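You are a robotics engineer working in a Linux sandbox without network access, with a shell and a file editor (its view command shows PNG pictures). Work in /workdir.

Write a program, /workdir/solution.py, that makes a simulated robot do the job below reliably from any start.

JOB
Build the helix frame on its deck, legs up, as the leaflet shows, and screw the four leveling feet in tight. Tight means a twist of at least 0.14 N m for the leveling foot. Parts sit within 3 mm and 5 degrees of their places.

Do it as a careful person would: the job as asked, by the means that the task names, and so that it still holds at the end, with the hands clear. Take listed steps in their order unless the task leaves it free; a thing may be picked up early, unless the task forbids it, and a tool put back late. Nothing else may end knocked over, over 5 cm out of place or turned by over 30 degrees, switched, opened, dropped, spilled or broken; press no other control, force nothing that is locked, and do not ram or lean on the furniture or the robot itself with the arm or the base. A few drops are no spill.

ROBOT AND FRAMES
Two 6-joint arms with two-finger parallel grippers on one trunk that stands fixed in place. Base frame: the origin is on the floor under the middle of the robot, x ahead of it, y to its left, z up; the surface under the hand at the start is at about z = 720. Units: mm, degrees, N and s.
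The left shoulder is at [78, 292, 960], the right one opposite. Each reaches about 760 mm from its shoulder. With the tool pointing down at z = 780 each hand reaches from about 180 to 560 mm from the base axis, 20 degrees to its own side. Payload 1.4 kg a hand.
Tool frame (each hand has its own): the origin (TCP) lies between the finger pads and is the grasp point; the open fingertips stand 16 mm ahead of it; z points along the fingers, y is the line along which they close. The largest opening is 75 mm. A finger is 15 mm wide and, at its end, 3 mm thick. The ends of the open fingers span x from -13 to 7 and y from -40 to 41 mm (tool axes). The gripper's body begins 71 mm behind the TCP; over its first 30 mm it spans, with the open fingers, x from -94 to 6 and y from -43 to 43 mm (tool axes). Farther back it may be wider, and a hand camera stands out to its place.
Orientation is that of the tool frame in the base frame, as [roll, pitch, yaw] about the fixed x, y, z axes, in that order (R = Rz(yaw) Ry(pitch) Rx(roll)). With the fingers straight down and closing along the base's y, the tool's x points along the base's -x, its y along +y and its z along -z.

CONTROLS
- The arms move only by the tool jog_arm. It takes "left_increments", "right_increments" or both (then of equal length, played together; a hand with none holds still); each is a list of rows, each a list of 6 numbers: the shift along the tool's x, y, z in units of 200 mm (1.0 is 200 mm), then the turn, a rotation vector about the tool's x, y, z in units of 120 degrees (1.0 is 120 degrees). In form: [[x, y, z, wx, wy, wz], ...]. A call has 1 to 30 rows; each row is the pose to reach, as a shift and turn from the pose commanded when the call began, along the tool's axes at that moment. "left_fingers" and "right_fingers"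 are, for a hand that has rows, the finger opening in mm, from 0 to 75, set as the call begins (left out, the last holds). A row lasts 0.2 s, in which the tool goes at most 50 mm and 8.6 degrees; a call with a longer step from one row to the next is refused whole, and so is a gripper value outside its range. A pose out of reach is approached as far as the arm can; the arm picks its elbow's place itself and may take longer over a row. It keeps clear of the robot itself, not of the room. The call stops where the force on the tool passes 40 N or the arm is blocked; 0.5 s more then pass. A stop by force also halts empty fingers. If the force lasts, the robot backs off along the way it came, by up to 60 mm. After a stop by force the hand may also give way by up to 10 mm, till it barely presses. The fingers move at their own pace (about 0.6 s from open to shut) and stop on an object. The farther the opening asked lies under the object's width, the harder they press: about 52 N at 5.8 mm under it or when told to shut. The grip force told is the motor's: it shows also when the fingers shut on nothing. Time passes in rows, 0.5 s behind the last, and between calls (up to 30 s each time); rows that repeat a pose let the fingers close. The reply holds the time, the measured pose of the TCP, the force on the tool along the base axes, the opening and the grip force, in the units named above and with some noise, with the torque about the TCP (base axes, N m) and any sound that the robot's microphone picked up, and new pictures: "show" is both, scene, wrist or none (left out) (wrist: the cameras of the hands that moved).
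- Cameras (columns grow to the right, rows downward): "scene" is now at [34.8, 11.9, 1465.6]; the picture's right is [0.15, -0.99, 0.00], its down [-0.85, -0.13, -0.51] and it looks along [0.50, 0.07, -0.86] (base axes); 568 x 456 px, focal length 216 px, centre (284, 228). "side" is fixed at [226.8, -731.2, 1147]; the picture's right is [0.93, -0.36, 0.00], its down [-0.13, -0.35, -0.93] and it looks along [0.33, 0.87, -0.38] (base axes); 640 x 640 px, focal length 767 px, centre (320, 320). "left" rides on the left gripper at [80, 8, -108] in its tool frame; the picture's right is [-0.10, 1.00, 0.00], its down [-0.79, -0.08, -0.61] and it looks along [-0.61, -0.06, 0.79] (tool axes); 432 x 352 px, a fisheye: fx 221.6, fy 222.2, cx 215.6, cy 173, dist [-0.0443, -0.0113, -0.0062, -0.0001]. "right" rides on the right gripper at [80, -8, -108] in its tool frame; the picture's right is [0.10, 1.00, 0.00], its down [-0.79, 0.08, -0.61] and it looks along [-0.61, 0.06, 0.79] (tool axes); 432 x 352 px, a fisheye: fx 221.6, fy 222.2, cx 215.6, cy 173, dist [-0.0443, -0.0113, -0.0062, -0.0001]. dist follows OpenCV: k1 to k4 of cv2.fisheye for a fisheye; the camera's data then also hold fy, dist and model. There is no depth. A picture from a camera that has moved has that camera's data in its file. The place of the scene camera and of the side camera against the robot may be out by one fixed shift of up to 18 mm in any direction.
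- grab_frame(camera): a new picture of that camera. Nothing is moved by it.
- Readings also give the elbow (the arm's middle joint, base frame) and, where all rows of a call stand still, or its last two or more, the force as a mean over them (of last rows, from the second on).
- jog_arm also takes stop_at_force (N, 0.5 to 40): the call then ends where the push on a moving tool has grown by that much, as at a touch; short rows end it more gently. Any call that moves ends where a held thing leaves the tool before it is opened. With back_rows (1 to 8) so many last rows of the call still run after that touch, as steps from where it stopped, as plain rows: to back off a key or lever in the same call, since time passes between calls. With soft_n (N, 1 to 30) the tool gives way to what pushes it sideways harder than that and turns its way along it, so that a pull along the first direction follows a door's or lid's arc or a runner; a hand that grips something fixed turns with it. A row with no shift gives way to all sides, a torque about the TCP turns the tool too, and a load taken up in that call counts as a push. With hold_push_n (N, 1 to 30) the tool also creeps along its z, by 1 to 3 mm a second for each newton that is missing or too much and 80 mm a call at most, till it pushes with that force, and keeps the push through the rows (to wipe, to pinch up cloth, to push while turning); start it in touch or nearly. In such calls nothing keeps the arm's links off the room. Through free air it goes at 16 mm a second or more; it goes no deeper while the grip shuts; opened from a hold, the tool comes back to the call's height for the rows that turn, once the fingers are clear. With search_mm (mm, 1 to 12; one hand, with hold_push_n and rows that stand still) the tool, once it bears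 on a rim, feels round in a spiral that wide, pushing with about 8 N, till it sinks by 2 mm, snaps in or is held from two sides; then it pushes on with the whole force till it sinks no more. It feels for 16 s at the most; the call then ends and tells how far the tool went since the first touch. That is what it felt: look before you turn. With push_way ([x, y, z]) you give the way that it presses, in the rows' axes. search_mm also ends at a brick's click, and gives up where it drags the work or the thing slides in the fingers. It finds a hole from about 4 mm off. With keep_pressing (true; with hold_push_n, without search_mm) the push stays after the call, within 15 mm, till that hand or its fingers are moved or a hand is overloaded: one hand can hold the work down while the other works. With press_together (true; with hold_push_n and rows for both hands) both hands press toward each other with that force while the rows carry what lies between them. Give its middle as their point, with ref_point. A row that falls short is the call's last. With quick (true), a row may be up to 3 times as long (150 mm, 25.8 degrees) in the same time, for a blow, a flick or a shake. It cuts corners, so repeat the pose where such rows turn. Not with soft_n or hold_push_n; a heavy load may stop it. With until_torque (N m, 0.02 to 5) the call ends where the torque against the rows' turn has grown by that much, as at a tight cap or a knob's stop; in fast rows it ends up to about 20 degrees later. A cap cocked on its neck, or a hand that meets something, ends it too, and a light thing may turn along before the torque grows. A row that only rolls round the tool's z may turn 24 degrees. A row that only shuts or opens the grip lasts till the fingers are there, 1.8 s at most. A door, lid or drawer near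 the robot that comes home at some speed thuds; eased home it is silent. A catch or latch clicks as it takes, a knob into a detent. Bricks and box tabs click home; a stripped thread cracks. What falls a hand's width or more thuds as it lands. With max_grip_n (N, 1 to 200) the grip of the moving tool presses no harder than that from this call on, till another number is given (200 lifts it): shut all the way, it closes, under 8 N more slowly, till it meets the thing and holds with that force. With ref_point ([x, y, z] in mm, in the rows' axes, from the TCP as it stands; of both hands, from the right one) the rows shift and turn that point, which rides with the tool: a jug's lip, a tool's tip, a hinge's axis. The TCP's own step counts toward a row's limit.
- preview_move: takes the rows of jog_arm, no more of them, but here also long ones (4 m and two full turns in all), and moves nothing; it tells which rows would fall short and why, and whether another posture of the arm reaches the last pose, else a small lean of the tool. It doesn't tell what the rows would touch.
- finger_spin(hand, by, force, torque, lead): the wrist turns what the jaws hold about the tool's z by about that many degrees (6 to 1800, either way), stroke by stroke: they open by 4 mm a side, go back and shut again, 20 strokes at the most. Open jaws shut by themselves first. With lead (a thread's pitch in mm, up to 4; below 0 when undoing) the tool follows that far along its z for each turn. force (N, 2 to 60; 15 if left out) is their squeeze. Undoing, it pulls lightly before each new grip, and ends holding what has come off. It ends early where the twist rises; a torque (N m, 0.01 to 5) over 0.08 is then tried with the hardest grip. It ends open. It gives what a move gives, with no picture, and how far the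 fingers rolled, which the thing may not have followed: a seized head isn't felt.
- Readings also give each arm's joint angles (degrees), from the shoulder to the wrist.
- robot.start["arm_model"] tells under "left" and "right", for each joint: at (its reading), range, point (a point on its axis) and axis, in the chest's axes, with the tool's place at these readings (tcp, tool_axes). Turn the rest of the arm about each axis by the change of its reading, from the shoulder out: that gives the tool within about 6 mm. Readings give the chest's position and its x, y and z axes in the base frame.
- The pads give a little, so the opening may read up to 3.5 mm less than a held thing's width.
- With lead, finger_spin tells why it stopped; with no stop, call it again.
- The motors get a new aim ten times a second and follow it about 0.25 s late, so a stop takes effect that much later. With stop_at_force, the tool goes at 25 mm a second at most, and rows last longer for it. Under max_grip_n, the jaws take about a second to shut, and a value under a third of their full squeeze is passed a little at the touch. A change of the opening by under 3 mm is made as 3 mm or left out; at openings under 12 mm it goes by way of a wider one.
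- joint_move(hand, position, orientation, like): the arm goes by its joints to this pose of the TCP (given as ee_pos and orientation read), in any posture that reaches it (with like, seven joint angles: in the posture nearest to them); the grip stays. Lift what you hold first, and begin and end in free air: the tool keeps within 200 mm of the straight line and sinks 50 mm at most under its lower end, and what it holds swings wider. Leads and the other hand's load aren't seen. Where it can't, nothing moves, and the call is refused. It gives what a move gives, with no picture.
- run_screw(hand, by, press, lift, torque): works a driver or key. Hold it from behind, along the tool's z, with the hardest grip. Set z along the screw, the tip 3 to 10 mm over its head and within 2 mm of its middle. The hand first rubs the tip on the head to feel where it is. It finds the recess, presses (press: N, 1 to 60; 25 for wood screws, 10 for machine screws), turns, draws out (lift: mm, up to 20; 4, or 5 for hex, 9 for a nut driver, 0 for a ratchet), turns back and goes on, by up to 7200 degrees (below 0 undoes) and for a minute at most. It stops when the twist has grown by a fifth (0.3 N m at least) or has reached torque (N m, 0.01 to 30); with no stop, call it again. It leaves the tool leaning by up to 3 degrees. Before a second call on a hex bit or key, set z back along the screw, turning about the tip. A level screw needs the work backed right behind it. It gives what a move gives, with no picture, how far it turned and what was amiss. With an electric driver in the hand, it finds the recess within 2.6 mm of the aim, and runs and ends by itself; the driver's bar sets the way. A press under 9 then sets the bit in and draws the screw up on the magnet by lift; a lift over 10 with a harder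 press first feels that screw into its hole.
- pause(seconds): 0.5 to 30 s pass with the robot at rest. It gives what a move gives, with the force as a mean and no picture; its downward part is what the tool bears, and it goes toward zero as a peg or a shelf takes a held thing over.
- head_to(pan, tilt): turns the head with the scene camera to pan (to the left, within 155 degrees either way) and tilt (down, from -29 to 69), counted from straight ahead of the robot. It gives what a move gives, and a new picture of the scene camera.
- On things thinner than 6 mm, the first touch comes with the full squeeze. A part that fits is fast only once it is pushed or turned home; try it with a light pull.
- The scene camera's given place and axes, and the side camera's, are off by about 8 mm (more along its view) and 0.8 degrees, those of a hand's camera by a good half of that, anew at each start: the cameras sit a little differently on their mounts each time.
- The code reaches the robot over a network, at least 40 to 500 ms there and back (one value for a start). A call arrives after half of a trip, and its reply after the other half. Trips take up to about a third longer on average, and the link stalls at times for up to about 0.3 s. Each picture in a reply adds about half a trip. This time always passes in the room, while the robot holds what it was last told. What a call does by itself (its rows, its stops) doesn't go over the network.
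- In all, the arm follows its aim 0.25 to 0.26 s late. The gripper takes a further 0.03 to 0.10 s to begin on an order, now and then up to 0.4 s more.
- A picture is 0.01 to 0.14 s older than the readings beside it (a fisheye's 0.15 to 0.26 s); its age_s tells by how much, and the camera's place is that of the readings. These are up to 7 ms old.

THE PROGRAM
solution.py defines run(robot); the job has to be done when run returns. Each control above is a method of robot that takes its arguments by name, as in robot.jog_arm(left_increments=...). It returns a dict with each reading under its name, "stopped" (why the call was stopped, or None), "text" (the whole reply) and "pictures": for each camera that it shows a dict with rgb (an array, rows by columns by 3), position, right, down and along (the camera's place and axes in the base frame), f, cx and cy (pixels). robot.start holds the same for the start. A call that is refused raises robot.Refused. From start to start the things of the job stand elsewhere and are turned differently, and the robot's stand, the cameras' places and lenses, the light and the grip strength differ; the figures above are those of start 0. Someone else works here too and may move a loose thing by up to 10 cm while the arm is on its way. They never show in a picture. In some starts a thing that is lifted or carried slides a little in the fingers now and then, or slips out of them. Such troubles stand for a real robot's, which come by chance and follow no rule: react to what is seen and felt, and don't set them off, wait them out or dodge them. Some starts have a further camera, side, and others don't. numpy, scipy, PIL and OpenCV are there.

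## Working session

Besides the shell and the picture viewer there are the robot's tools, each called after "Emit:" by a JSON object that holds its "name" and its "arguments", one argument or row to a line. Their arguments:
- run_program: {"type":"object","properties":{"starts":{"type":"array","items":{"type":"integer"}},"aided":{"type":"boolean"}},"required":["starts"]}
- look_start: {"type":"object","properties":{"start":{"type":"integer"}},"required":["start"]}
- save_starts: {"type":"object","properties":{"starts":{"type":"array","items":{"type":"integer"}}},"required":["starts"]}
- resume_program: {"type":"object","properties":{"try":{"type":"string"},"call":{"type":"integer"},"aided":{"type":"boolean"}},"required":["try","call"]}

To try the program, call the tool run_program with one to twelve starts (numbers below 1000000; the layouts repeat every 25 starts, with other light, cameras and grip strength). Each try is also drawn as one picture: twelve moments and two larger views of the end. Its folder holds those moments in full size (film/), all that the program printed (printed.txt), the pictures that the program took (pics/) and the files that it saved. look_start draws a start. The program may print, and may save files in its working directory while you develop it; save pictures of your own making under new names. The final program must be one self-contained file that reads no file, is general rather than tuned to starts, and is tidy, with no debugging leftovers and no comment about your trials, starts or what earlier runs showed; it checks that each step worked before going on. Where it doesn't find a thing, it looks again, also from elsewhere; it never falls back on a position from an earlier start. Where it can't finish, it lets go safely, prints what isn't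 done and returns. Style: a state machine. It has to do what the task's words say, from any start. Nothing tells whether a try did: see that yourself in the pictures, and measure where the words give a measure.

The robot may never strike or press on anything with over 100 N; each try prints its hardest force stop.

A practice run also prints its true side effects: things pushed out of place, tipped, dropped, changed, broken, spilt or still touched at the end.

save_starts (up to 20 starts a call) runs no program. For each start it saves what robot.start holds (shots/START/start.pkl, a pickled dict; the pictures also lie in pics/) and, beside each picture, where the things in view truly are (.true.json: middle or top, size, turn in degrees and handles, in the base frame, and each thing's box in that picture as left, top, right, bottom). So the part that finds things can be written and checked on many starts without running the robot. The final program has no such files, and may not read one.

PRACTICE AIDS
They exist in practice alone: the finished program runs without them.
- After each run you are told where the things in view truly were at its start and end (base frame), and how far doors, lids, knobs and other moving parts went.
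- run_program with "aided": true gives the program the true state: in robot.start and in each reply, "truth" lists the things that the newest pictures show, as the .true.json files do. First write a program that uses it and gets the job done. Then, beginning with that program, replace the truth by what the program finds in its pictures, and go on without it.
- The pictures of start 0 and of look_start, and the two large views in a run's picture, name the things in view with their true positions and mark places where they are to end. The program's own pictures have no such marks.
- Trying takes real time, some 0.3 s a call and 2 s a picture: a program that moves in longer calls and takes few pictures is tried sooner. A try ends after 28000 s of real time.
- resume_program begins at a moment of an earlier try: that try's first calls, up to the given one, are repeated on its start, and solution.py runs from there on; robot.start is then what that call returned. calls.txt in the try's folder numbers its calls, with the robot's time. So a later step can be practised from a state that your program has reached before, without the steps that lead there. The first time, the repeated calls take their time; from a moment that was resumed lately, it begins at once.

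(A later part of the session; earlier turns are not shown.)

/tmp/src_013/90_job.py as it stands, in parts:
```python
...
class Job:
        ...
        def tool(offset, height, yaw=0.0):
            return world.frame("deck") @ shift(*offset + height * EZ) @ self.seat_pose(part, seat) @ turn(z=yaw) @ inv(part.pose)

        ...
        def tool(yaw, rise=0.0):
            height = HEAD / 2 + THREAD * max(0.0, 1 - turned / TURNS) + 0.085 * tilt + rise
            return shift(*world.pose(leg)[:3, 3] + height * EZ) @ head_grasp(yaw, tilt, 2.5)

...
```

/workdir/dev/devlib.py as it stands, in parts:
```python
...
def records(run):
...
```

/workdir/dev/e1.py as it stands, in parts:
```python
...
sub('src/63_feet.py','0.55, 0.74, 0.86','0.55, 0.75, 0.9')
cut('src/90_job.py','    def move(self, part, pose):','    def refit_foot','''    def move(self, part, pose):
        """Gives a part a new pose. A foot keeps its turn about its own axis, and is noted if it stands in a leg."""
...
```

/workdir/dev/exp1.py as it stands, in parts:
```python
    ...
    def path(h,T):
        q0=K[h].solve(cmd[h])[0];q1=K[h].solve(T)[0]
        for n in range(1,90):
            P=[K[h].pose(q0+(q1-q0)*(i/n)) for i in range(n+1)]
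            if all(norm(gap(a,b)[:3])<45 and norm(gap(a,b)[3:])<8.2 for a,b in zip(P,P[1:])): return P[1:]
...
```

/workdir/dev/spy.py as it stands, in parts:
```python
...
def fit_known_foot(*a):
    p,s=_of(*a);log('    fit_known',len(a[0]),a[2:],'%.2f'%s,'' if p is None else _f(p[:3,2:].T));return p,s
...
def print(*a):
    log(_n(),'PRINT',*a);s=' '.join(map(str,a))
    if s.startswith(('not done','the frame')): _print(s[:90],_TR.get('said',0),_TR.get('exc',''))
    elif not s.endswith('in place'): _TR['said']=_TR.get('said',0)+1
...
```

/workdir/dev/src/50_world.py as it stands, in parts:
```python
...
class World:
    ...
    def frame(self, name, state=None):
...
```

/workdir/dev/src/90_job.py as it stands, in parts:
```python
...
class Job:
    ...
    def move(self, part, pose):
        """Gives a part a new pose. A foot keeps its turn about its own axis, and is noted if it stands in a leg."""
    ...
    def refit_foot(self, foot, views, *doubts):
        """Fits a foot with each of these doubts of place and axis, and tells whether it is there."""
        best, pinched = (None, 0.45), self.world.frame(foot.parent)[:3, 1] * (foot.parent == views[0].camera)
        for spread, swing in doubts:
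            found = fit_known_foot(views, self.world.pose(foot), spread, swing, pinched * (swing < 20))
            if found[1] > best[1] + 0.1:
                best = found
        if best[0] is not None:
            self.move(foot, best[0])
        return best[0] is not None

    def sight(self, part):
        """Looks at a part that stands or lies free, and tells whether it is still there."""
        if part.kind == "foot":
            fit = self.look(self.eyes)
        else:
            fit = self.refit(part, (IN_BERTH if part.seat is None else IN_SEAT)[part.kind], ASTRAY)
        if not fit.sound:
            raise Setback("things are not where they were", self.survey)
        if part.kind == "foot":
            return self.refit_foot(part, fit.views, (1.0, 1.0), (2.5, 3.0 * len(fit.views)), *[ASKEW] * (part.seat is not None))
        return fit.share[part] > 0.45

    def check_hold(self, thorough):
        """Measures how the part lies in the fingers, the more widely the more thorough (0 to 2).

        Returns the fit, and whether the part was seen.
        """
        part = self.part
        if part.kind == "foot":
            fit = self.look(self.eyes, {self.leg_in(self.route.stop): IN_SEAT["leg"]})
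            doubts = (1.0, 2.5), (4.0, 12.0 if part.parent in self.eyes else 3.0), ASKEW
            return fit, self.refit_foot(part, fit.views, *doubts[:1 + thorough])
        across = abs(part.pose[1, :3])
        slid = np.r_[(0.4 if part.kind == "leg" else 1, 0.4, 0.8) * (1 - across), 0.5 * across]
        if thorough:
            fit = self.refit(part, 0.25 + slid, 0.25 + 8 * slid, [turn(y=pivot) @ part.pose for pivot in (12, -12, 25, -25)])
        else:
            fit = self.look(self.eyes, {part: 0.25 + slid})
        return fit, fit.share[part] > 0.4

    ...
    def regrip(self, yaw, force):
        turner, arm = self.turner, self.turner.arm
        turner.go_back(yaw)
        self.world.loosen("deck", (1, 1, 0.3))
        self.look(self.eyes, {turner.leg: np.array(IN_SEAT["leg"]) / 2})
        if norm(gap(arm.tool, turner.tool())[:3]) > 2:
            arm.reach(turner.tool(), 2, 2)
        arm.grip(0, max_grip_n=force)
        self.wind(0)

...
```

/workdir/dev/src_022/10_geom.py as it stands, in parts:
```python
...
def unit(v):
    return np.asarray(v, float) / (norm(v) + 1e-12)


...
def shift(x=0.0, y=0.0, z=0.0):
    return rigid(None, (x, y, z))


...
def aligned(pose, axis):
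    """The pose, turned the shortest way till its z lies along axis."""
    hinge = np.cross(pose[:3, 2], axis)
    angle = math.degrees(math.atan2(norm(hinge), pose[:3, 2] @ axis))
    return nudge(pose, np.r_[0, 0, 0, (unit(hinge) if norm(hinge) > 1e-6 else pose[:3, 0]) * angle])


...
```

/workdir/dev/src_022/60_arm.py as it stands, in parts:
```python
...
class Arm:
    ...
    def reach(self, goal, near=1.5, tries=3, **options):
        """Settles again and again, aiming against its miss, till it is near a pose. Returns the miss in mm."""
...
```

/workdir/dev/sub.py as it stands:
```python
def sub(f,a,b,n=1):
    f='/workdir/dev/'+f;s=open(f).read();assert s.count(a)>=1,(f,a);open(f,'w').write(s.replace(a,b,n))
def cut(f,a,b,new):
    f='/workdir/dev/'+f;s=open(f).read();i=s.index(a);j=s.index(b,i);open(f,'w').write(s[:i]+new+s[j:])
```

```bash
cd /workdir/dev; cat > /tmp/e.py <<'EOF'
import sys; sys.path.insert(0,'/workdir/dev')
from sub import *
J='src/90_job.py'
cut(J,'''        best, pinched = (None, 0.45)''','''    def sight(self, part):''','''        best, bar, pinched = None, 0.55, self.world.frame(foot.parent)[:3, 1] * (foot.parent == views[0].camera)
        for spread, swing in doubts:
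            pose, score = fit_known_foot(views, self.world.pose(foot), spread, swing, pinched * (swing < 20))
            best, bar = pose if score > bar else best, max(bar, score + 0.1)
        if best is not None:
            self.move(foot, best)
        return best is not None

''')
sub(J,'''            doubts = (1.0, 2.5)''','''            if thorough > 1:  # begin with the foot square between the pads
                part.pose = aligned(shift(y=-part.pose[1, 3]) @ part.pose, unit(part.pose[:3, 2] * (1, 0, 1)))
            doubts = (1.0, 2.5)''')
EOF
python3 /tmp/e.py; grep -n "def aligned" -A8 src/10_geom.py; sh lg.sh 022_start159 296 330 170 | grep -v "== choose\|== carry_on"; echo; sh lg.sh 022_start160 247 262 190 | grep -v "== choose\|== carry_on"; echo; sh lg.sh 022_start173 490 545 190 | grep -v "== choose\|== carry_on"
```

```text
108:def aligned(pose, axis):
109-    """The pose, turned the shortest way till its z lies along axis."""
110-    hinge = np.cross(pose[:3, 2], axis)
111-    angle = math.degrees(math.atan2(norm(hinge), pose[:3, 2] @ axis))
112-    return nudge(pose, np.r_[0, 0, 0, (unit(hinge) if norm(hinge) > 1e-6 else pose[:3, 0]) * angle])
113-
114-
115-def down(place, yaw=0.0, tilt=0.0):
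116-    """A tool pose with the fingers pointing down, tilted about their closing line."""
297 look l   ok 0.88/551 inn [0.3 -0.7 0.4 0.1 -0.1 0.1] | leg 0.54/31 d[-0.1 0.0 -0.0 -0.0 0.0 -0.1] T est-true [1.2 0.0 0.1] z779 tilt 0/0
301   torque 0.10 1020 lag6 -0.9 F [-5.4 2.7 1.2] 27.8
302   torque 0.06 1050 lag6 -0.8 F [-2.3 1.0 0.1] 27.8
304 look l   ok 0.90/567 inn [-0.1 -0.4 -0.2 0.0 -0.1 -0.0] | leg 0.58/34 d[0.1 0.0 0.0 0.0 -0.0 -0.0] T est-true [1.1 0.1 0.1] z779 tilt 0/0
308   torque 0.02 1170 lag6 -0.8 F [-5.9 3.7 2.4] 27.4
309   torque 0.05 1200 lag6 -0.7 F [-5.8 2.8 1.1] 27.4
311 look l   ok 0.89/569 inn [-0.7 0.5 -2.9 0.2 -0.0 0.1] | leg 0.63/38 d[0.1 0.1 -0.0 0.0 -0.0 -0.1] T est-true [1.0 0.3 0.1] z779 tilt 0/0
316 PRINT the fingers are off the foot
316 == study t=875 cpu=63 tries=3.25 
318 look r  W ok 0.95/506 inn [0.6 -0.8 0.2 -0.2 -0.3 -0.2]
319 look r  W ok 0.94/1219 inn [-0.6 -0.2 0.5 -0.0 -0.1 0.0]
320 look r  W ok 0.91/658 inn [-0.1 -1.7 0.0 -0.5 -0.2 -0.2]
    fit_known 3 (3.0, 8.0) 1.33 [0.1 0.0 1.0 492.2 8.4 836.6]
320   moved foot [0.1 -0.3 -4.1 0.0 0.0 0.0] T est-true [1.1 0.2 -0.4] z831 tilt 0/0
320   examine foot True [493.5 7.9 840.8]
320 == screw t=892 cpu=64 tries=3.5 
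  stroke left 24 [40.] [-110.]
322 look l   ok 0.94/627 inn [-0.6 0.5 1.1 -0.1 -0.3 0.2] | leg 0.78/33 d[0.3 -0.0 0.0 0.0 -0.0 0.1] T est-true [1.0 0.6 0.1] z779 tilt 0/0
324 look l   ok 0.89/563 inn [-0.2 -0.6 0.8 -0.0 -0.1 0.1] | leg 0.71/40 d[0.1 -0.0 0.0 0.0 -0.0 0.0] T est-true [1.0 0.7 0.1] z779 tilt 0/0
326   torque 0.09 1320 lag6 -0.6 F [-4.3 1.9 0.5] 27.8
327   torque 0.06 1340 lag6 -0.6 F [-5.2 2.5 -0.4] 27.8
328   torque 0.02 1350 lag6 -0.6 F [1.5 -1.4 0.9] 27.8
330 look l   ok 0.86/541 inn [-0.4 0.3 0.9 -0.0 -0.1 0.1] | leg 0.56/32 d[-0.3 -0.1 -0.0 -0.0 0.1 -0.1] T est-true [1.2 0.3 0.1] z779 tilt 0/0

247   clasp True 28.3 err [0.9 -1.2 1.2 -0.1 0.1 0.1]
250 == bring t=743 cpu=62 tries=1.75 
252 look r  W ok 0.76/316 inn [1.1 -0.7 -0.1 -0.3 -0.2 -0.1]
253 look l +  ok 0.85/685 inn [-1.1 0.2 -0.4 -0.1 -0.1 -0.0] | leg 0.42/42 d[-0.0 0.1 0.0 -0.0 0.1 0.1] T est-true [-0.6 -0.1 -0.1] z779 tilt 0/0
    fit_known 2 (1.0, 2.5, array([-0.61,  0.79, -0.02])) 1.01 [-0.1 -0.0 1.0 273.9 -41.7 886.1]
    fit_known 2 (4.0, 12.0, array([-0.61,  0.79, -0.02])) 1.12 [-0.2 -0.1 1.0 273.8 -41.8 884.6]
    fit_known 2 (4.0, 30.0, array([-0.,  0., -0.])) 1.09 [-0.2 -0.1 1.0 273.7 -42.1 884.3]
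253   moved foot [-0.2 -0.3 -3.3 5.9 -7.5 0.2] T est-true [0.7 0.4 -1.3] z880 tilt 9/11
253 PRINT the foot lies otherwise in the fingers than thought
253 == bring t=754 cpu=63 tries=3.0 
256 look r  W ok 0.78/354 inn [0.7 -0.7 -0.1 -0.2 -0.1 -0.1]
257 look l +  ok 0.83/798 inn [-1.2 0.4 -1.6 0.2 0.1 -0.0] | leg 0.49/64 d[0.1 -0.0 -0.0 -0.1 0.1 -0.1] T est-true [-0.6 -0.1 -0.1] z779 tilt 0/0
    fit_known 2 (1.0, 2.5, array([-0.79,  0.61,  0.01])) 0.97 [-0.0 -0.0 1.0 271.1 -39.5 876.9]
    fit_known 2 (4.0, 12.0, array([-0.79,  0.61,  0.01])) 0.96 [-0.0 -0.1 1.0 270.9 -39.9 877.0]
    fit_known 2 (4.0, 30.0, array([-0.,  0.,  0.])) 0.99 [-0.1 0.0 1.0 271.0 -40.0 877.4]
257   moved foot [0.1 -0.1 0.4 0.9 -0.4 -0.0] T est-true [-1.0 -0.6 -2.1] z873 tilt 3/2
257 == seat t=766 cpu=64 tries=3.0 
259 look l +  ok 0.87/800 inn [0.8 1.1 -0.5 -0.0 0.1 0.3] | leg 0.55/61 d[-0.1 0.0 -0.0 0.0 -0.0 0.1] T est-true [-0.6 -0.1 -0.2] z779 tilt 0/0
    fit_known 2 (1.0, 2.5, array([-0.8 ,  0.6 , -0.01])) 1.07 [0.0 0.0 1.0 273.6 -40.2 856.6]
259   moved foot [0.2 0.0 0.8 -0.8 0.4 -0.0] T est-true [-0.4 -0.4 -1.4] z852 tilt 4/1
259   misfit [1.3 1.2 15.8] F [1.0 -0.7 -1.0]
260   misfit [-0.4 0.8 1.4] F [-2.2 1.0 0.0]

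491 look r   ok 0.94/479 inn [1.7 -0.5 -0.1 -0.2 -0.1 -0.1]
    fit_known 1 (1.0, 1.0, array([0., 0., 0.])) 1.21 [-0.0 -0.0 1.0 324.6 -180.8 744.6]
    fit_known 1 (2.5, 3.0, array([0., 0., 0.])) 1.21 [0.0 0.0 1.0 324.7 -180.9 744.3]
491   moved foot [-0.3 -0.5 -0.2 -0.0 0.1 0.0] T est-true [-0.4 -1.0 -0.4] z739 tilt 0/0
492 look r   ok 0.88/355 inn [0.7 -0.3 -0.8 -0.1 -0.2 0.1]
493   clasp True 28.2 err [-0.7 -0.7 -0.8 -0.0 -0.0 0.1]
494 == bring t=1291 cpu=87 tries=0.5 
496 look l  W ok 0.80/487 inn [-1.1 0.3 0.8 0.1 0.2 0.1]
497 look r +  ok 0.84/603 inn [-1.2 -1.3 -0.7 0.2 -0.1 -0.0] | leg 0.68/124 d[-0.3 0.6 -0.0 -0.0 0.0 -0.2] T est-true [-0.8 -0.4 0.0] z779 tilt 0/0
    fit_known 2 (1.0, 2.5, array([0.7 , 0.72, 0.02])) 0.84 [-0.0 -0.0 1.0 439.7 -37.1 885.9]
    fit_known 2 (4.0, 12.0, array([0.7 , 0.72, 0.02])) 0.89 [0.1 -0.1 1.0 440.3 -37.1 885.3]
    fit_known 2 (4.0, 30.0, array([0., 0., 0.])) 0.91 [-0.0 0.1 1.0 439.6 -36.4 888.4]
497   moved foot [-0.0 0.0 -1.0 0.7 0.8 0.0] T est-true [-0.7 1.2 -3.1] z883 tilt 1/1
497 == seat t=1301 cpu=89 tries=0.5 
500 look r +  ok 0.86/829 inn [0.7 0.7 -0.7 0.1 -0.3 -0.3] | leg 0.62/90 d[-0.1 0.1 0.0 -0.0 0.0 -0.0] T est-true [-0.9 -0.4 0.1] z779 tilt 0/0
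    fit_known 2 (1.0, 2.5, array([ 0.71,  0.71, -0.01])) 0.82 [-0.0 0.0 1.0 437.9 -41.2 858.0]
500   moved foot [-0.9 0.7 0.7 -0.4 -0.2 0.0] T est-true [-1.5 1.3 -2.0] z854 tilt 1/1
500   misfit [1.6 -0.7 17.2] F [0.6 0.8 -0.3]
501   misfit [-1.9 0.6 4.7] F [-0.4 -1.5 0.2]
503   misfit [-0.3 1.4 4.8] F [-1.0 -0.4 2.7]
505 look r +  ok 0.87/828 inn [-0.3 0.2 -0.3 0.1 -0.1 -0.2] | leg 0.69/85 d[-0.0 -0.2 0.0 0.0 -0.1 -0.0] T est-true [-0.8 -0.6 0.1] z779 tilt 0/0
    fit_known 2 (1.0, 2.5, array([0.7 , 0.71, 0.  ])) 0.84 [-0.0 0.0 1.0 438.6 -41.1 850.6]
505   moved foot [-0.0 0.0 0.5 -0.2 -0.5 0.0] T est-true [-1.0 1.5 -1.4] z846 tilt 0/1
506   misfit [1.9 -2.3 5.5] F [-1.4 -0.5 1.4]
508   misfit [-0.2 -0.8 5.3] F [-0.9 -0.5 1.2]
510   misfit [2.2 1.6 5.5] F [-2.2 -1.3 0.8]
512 look r +  ok 0.89/846 inn [-0.3 0.1 -0.7 0.1 -0.3 -0.1] | leg 0.71/63 d[-0.2 0.2 -0.0 0.0 -0.0 -0.0] T est-true [0.0 -0.4 0.1] z779 tilt 0/0
    fit_known 2 (1.0, 2.5, array([0.7 , 0.71, 0.  ])) 0.83 [-0.0 0.0 1.0 440.2 -41.7 851.4]
512   moved foot [0.0 -0.0 0.4 -0.5 -0.5 -0.0] T est-true [-1.2 1.5 -0.6] z846 tilt 0/1
513   misfit [0.7 1.5 5.9] F [-3.5 -2.4 -0.2]
515   misfit [1.4 0.5 5.9] F [-0.5 -1.0 2.8]
517   misfit [-1.2 -2.8 6.2] F [0.2 0.0 0.8]
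519 look r +  ok 0.88/843 inn [-0.8 -0.0 -0.5 0.2 -0.2 -0.1] | leg 0.79/60 d[0.0 -0.2 0.0 -0.0 -0.1 0.1] T est-true [-0.9 -0.6 0.1] z779 tilt 0/0
    fit_known 2 (1.0, 2.5, array([0.7 , 0.72, 0.  ])) 0.78 [-0.0 0.0 1.0 437.9 -39.1 851.8]
519   moved foot [0.1 -0.2 0.2 -1.1 -1.1 -0.0] T est-true [-1.4 1.2 -0.2] z846 tilt 1/2
520   misfit [-2.5 -2.7 5.8] F [-3.6 -2.2 -1.0]
522 look r +  ok 0.89/848 inn [0.0 0.0 0.3 0.1 0.1 0.1] | leg 0.87/55 d[-0.0 0.3 0.0 0.0 0.0 -0.0] T est-true [0.0 -0.3 0.1] z779 tilt 0/0
    fit_known 2 (1.0, 2.5, array([0.69, 0.72, 0.01])) 0.85 [-0.0 -0.0 1.0 436.5 -37.9 847.4]
    fit_known 2 (4.0, 12.0, array([0.69, 0.72, 0.01])) 0.89 [-0.0 -0.0 1.0 435.9 -37.0 846.5]
522   moved foot [0.5 -0.4 0.4 -0.3 -0.4 -0.0] T est-true [-0.7 0.7 -0.6] z842 tilt 3/1
524   misfit [-1.5 -2.2 17.7] F [-0.6 -0.2 -0.8]
525 PRINT the foot didn't go home
525 == bring t=1370 cpu=91 tries=1.75 
528 look l  W ok 0.79/478 inn [-0.7 -0.6 0.5 0.1 0.1 0.1]
529 look r +  ok 0.85/664 inn [-0.7 -0.8 -0.2 0.1 -0.1 -0.0] | leg 0.65/117 d[0.0 -0.1 0.0 -0.1 0.0 0.0] T est-true [-1.0 -0.4 0.1] z779 tilt 0/0
    fit_known 2 (1.0, 2.5, array([0.69, 0.72, 0.01])) 0.79 [-0.0 0.0 1.0 438.8 -37.1 887.8]
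    fit_known 2 (4.0, 12.0, array([0.69, 0.72, 0.01])) 0.91 [0.1 -0.1 1.0 440.4 -37.9 883.1]
    fit_known 2 (4.0, 30.0, array([0., 0., 0.])) 0.93 [0.1 0.2 1.0 438.9 -35.9 888.6]
529   moved foot [1.4 -0.8 -4.2 7.4 7.5 0.2] T est-true [0.1 0.8 -3.8] z881 tilt 3/10
529 PRINT the foot lies otherwise in the fingers than thought
529 == bring t=1380 cpu=93 tries=3.0 
532 look l  W ok 0.84/329 inn [0.1 0.8 -0.3 0.3 -0.1 -0.0]
533 look r +  ok 0.87/986 inn [-0.5 -0.1 0.1 0.1 -0.4 -0.2] | leg 0.81/113 d[0.3 0.0 0.0 0.1 -0.0 0.3] T est-true [-0.6 -0.3 0.1] z779 tilt 0/0
    fit_known 2 (1.0, 2.5, array([-0.71,  0.71,  0.01])) 1.23 [-0.0 -0.0 1.0 435.8 -43.0 877.4]
    fit_known 2 (4.0, 12.0, array([-0.71,  0.71,  0.01])) 1.29 [-0.1 -0.1 1.0 435.4 -43.3 878.2]
    fit_known 2 (4.0, 30.0, array([-0.,  0.,  0.])) 1.30 [-0.1 -0.1 1.0 435.2 -42.9 878.0]
533   moved foot [-0.9 -1.0 1.6 2.3 -2.3 -0.0] T est-true [-0.3 0.1 -1.6] z873 tilt 7/2
533 == seat t=1394 cpu=95 tries=3.0 
535 look r +  ok 0.85/899 inn [-0.2 -0.1 0.3 0.1 -0.0 0.1] | leg 0.84/81 d[0.2 -0.1 0.0 0.1 0.1 0.1] T est-true [-0.5 -0.4 0.1] z779 tilt 0/0
    fit_known 2 (1.0, 2.5, array([-0.72,  0.7 , -0.  ])) 1.27 [-0.0 -0.0 1.0 438.0 -39.0 859.1]
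535   moved foot [0.0 0.1 0.3 1.3 -1.2 -0.0] T est-true [-1.0 -0.7 -2.9] z856 tilt 5/2
535   misfit [-1.9 -0.2 18.3] F [-4.6 -2.2 -1.3]
536   misfit [-1.6 1.3 5.0] F [1.4 0.6 1.6]
538   misfit [1.5 -1.2 0.1] F [1.0 0.2 0.1]
541 look r +  ok 0.86/850 inn [0.6 -1.0 0.5 0.1 -0.1 -0.2] | leg 0.88/59 d[-0.6 -0.3 0.0 0.0 -0.1 0.1] T est-true [-1.0 0.4 0.2] z779 tilt 1/0
    fit_known 2 (1.0, 2.5, array([-0.71,  0.7 , -0.  ])) 1.15 [0.0 0.0 1.0 436.5 -41.5 839.5]
    fit_known 2 (4.0, 12.0, array([-0.71,  0.7 , -0.  ])) 1.11 [0.0 0.0 1.0 436.6 -41.5 839.4]
541   moved foot [-0.2 -0.1 -0.2 -1.6 1.4 0.0] T est-true [-1.0 -0.9 -1.5] z835 tilt 1/2
541   misfit [1.5 -2.3 -1.2] F [-3.3 -2.6 -0.9]
541 == let_go t=1411 cpu=95 tries=3.0 
545 look r +  ok 0.88/1004 inn [-0.5 -1.8 -0.0 0.1 -0.2 -0.1]
    fit_known 2 (1.0, 1.0, array([0., 0., 0.])) 1.21 [0.0 -0.0 1.0 439.5 -40.7 840.2]
    fit_known 2 (2.5, 6.0, array([0., 0., 0.])) 1.21 [0.1 -0.0 1.0 439.8 -40.7 839.9]
    fit_known 2 (4.0, 30.0, array([0., 0., 0.])) 1.21 [0.1 -0.0 1.0 439.6 -40.3 839.7]
545   moved foot [0.0 0.0 -0.5 0.0 0.0 0.0] T est-true [-1.0 -0.7 -0.8] z835 tilt 0/0
545 == screw t=1416 cpu=96 tries=3.25 
  stroke right 12 [145.] [-70.]
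```

```bash
cd /workdir/dev; python3 - <<'EOF'
from rp import *
R=records('/workdir/runs/022_start159')
for n in range(303,317):
    nm,k,r=R[n];print(n,nm,{a:b for a,b in k.items() if 'incr' not in a},len(k.get('left_increments',[])),r.get('left_ee_pos'),r.get('left_opening'),r.get('left_contact_force'),r.get('stopped'))
EOF
```

```text
303 jog_arm {'left_fingers': 50.0} 3 [491.2, 3.3, 854.8] 49.9 [2.6, -1.7, 0.5] None
304 jog_arm {'quick': True, 'show': 'wrist'} 20 [479.3, -3.2, 848.7] 49.9 [-4.0, 3.0, -0.8] None
305 jog_arm {} 16 [481.4, -3.1, 851.8] 49.9 [2.2, -2.7, -0.1] None
306 jog_arm {} 14 [483.4, -5.9, 860.5] 49.9 [0.1, 0.0, -0.8] None
307 jog_arm {'max_grip_n': 15, 'left_fingers': 0.0} 3 [483.0, -5.4, 860.0] 27.4 [-1.5, 0.4, 0.7] None
308 jog_arm {'quick': True} 9 [489.7, 1.9, 859.1] 27.4 [-5.9, 3.7, 2.4] None
309 jog_arm {'quick': True} 3 [490.2, 1.9, 858.1] 27.4 [-5.8, 2.8, 1.1] None
310 jog_arm {'left_fingers': 50.0} 3 [488.3, 2.0, 856.7] 50.4 [2.4, -2.3, 0.0] None
311 jog_arm {'quick': True, 'show': 'wrist'} 20 [480.4, -4.4, 852.4] 50.4 [1.0, -0.2, -0.5] None
312 jog_arm {} 14 [481.0, -4.3, 850.0] 50.4 [3.7, -2.9, 0.3] None
313 jog_arm {} 16 [483.8, -5.8, 861.7] 50.4 [0.4, -0.8, 0.4] None
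314 jog_arm {'max_grip_n': 15, 'left_fingers': 0.0} 3 [482.6, -6.8, 865.3] 0.0 [1.8, -1.7, 2.5] None
315 jog_arm {'left_fingers': 50.0} 3 [481.8, -5.2, 864.1] 49.7 [-4.0, 3.5, -1.2] None
316 jog_arm {} 8 [481.3, -6.4, 914.8] 49.7 [-3.4, 3.8, -0.9] None
```

```bash
cd /workdir/dev; python3 - <<'EOF'
from sub import *
sub('src/90_job.py','arm.reach(turner.tool(), 2, 2)','arm.reach(turner.tool(), 2.5, 3)')
EOF
python3 build.py; python3 mock.py 4 | cut -c1-250; rm -rf src_023; cp -r src src_023; sh mk.sh
```

```text
4 t=1522 calls=696 pics=388 cpu=25 lL13 lL14 lL16 cLr6 cR16 cL15 cL16 gR13 gR16 gR16 gR16 fRp4H fRp4H fR7 fR16 {} [('choose', 8), ('bring', 5), ('hand_over', 3)] []
```

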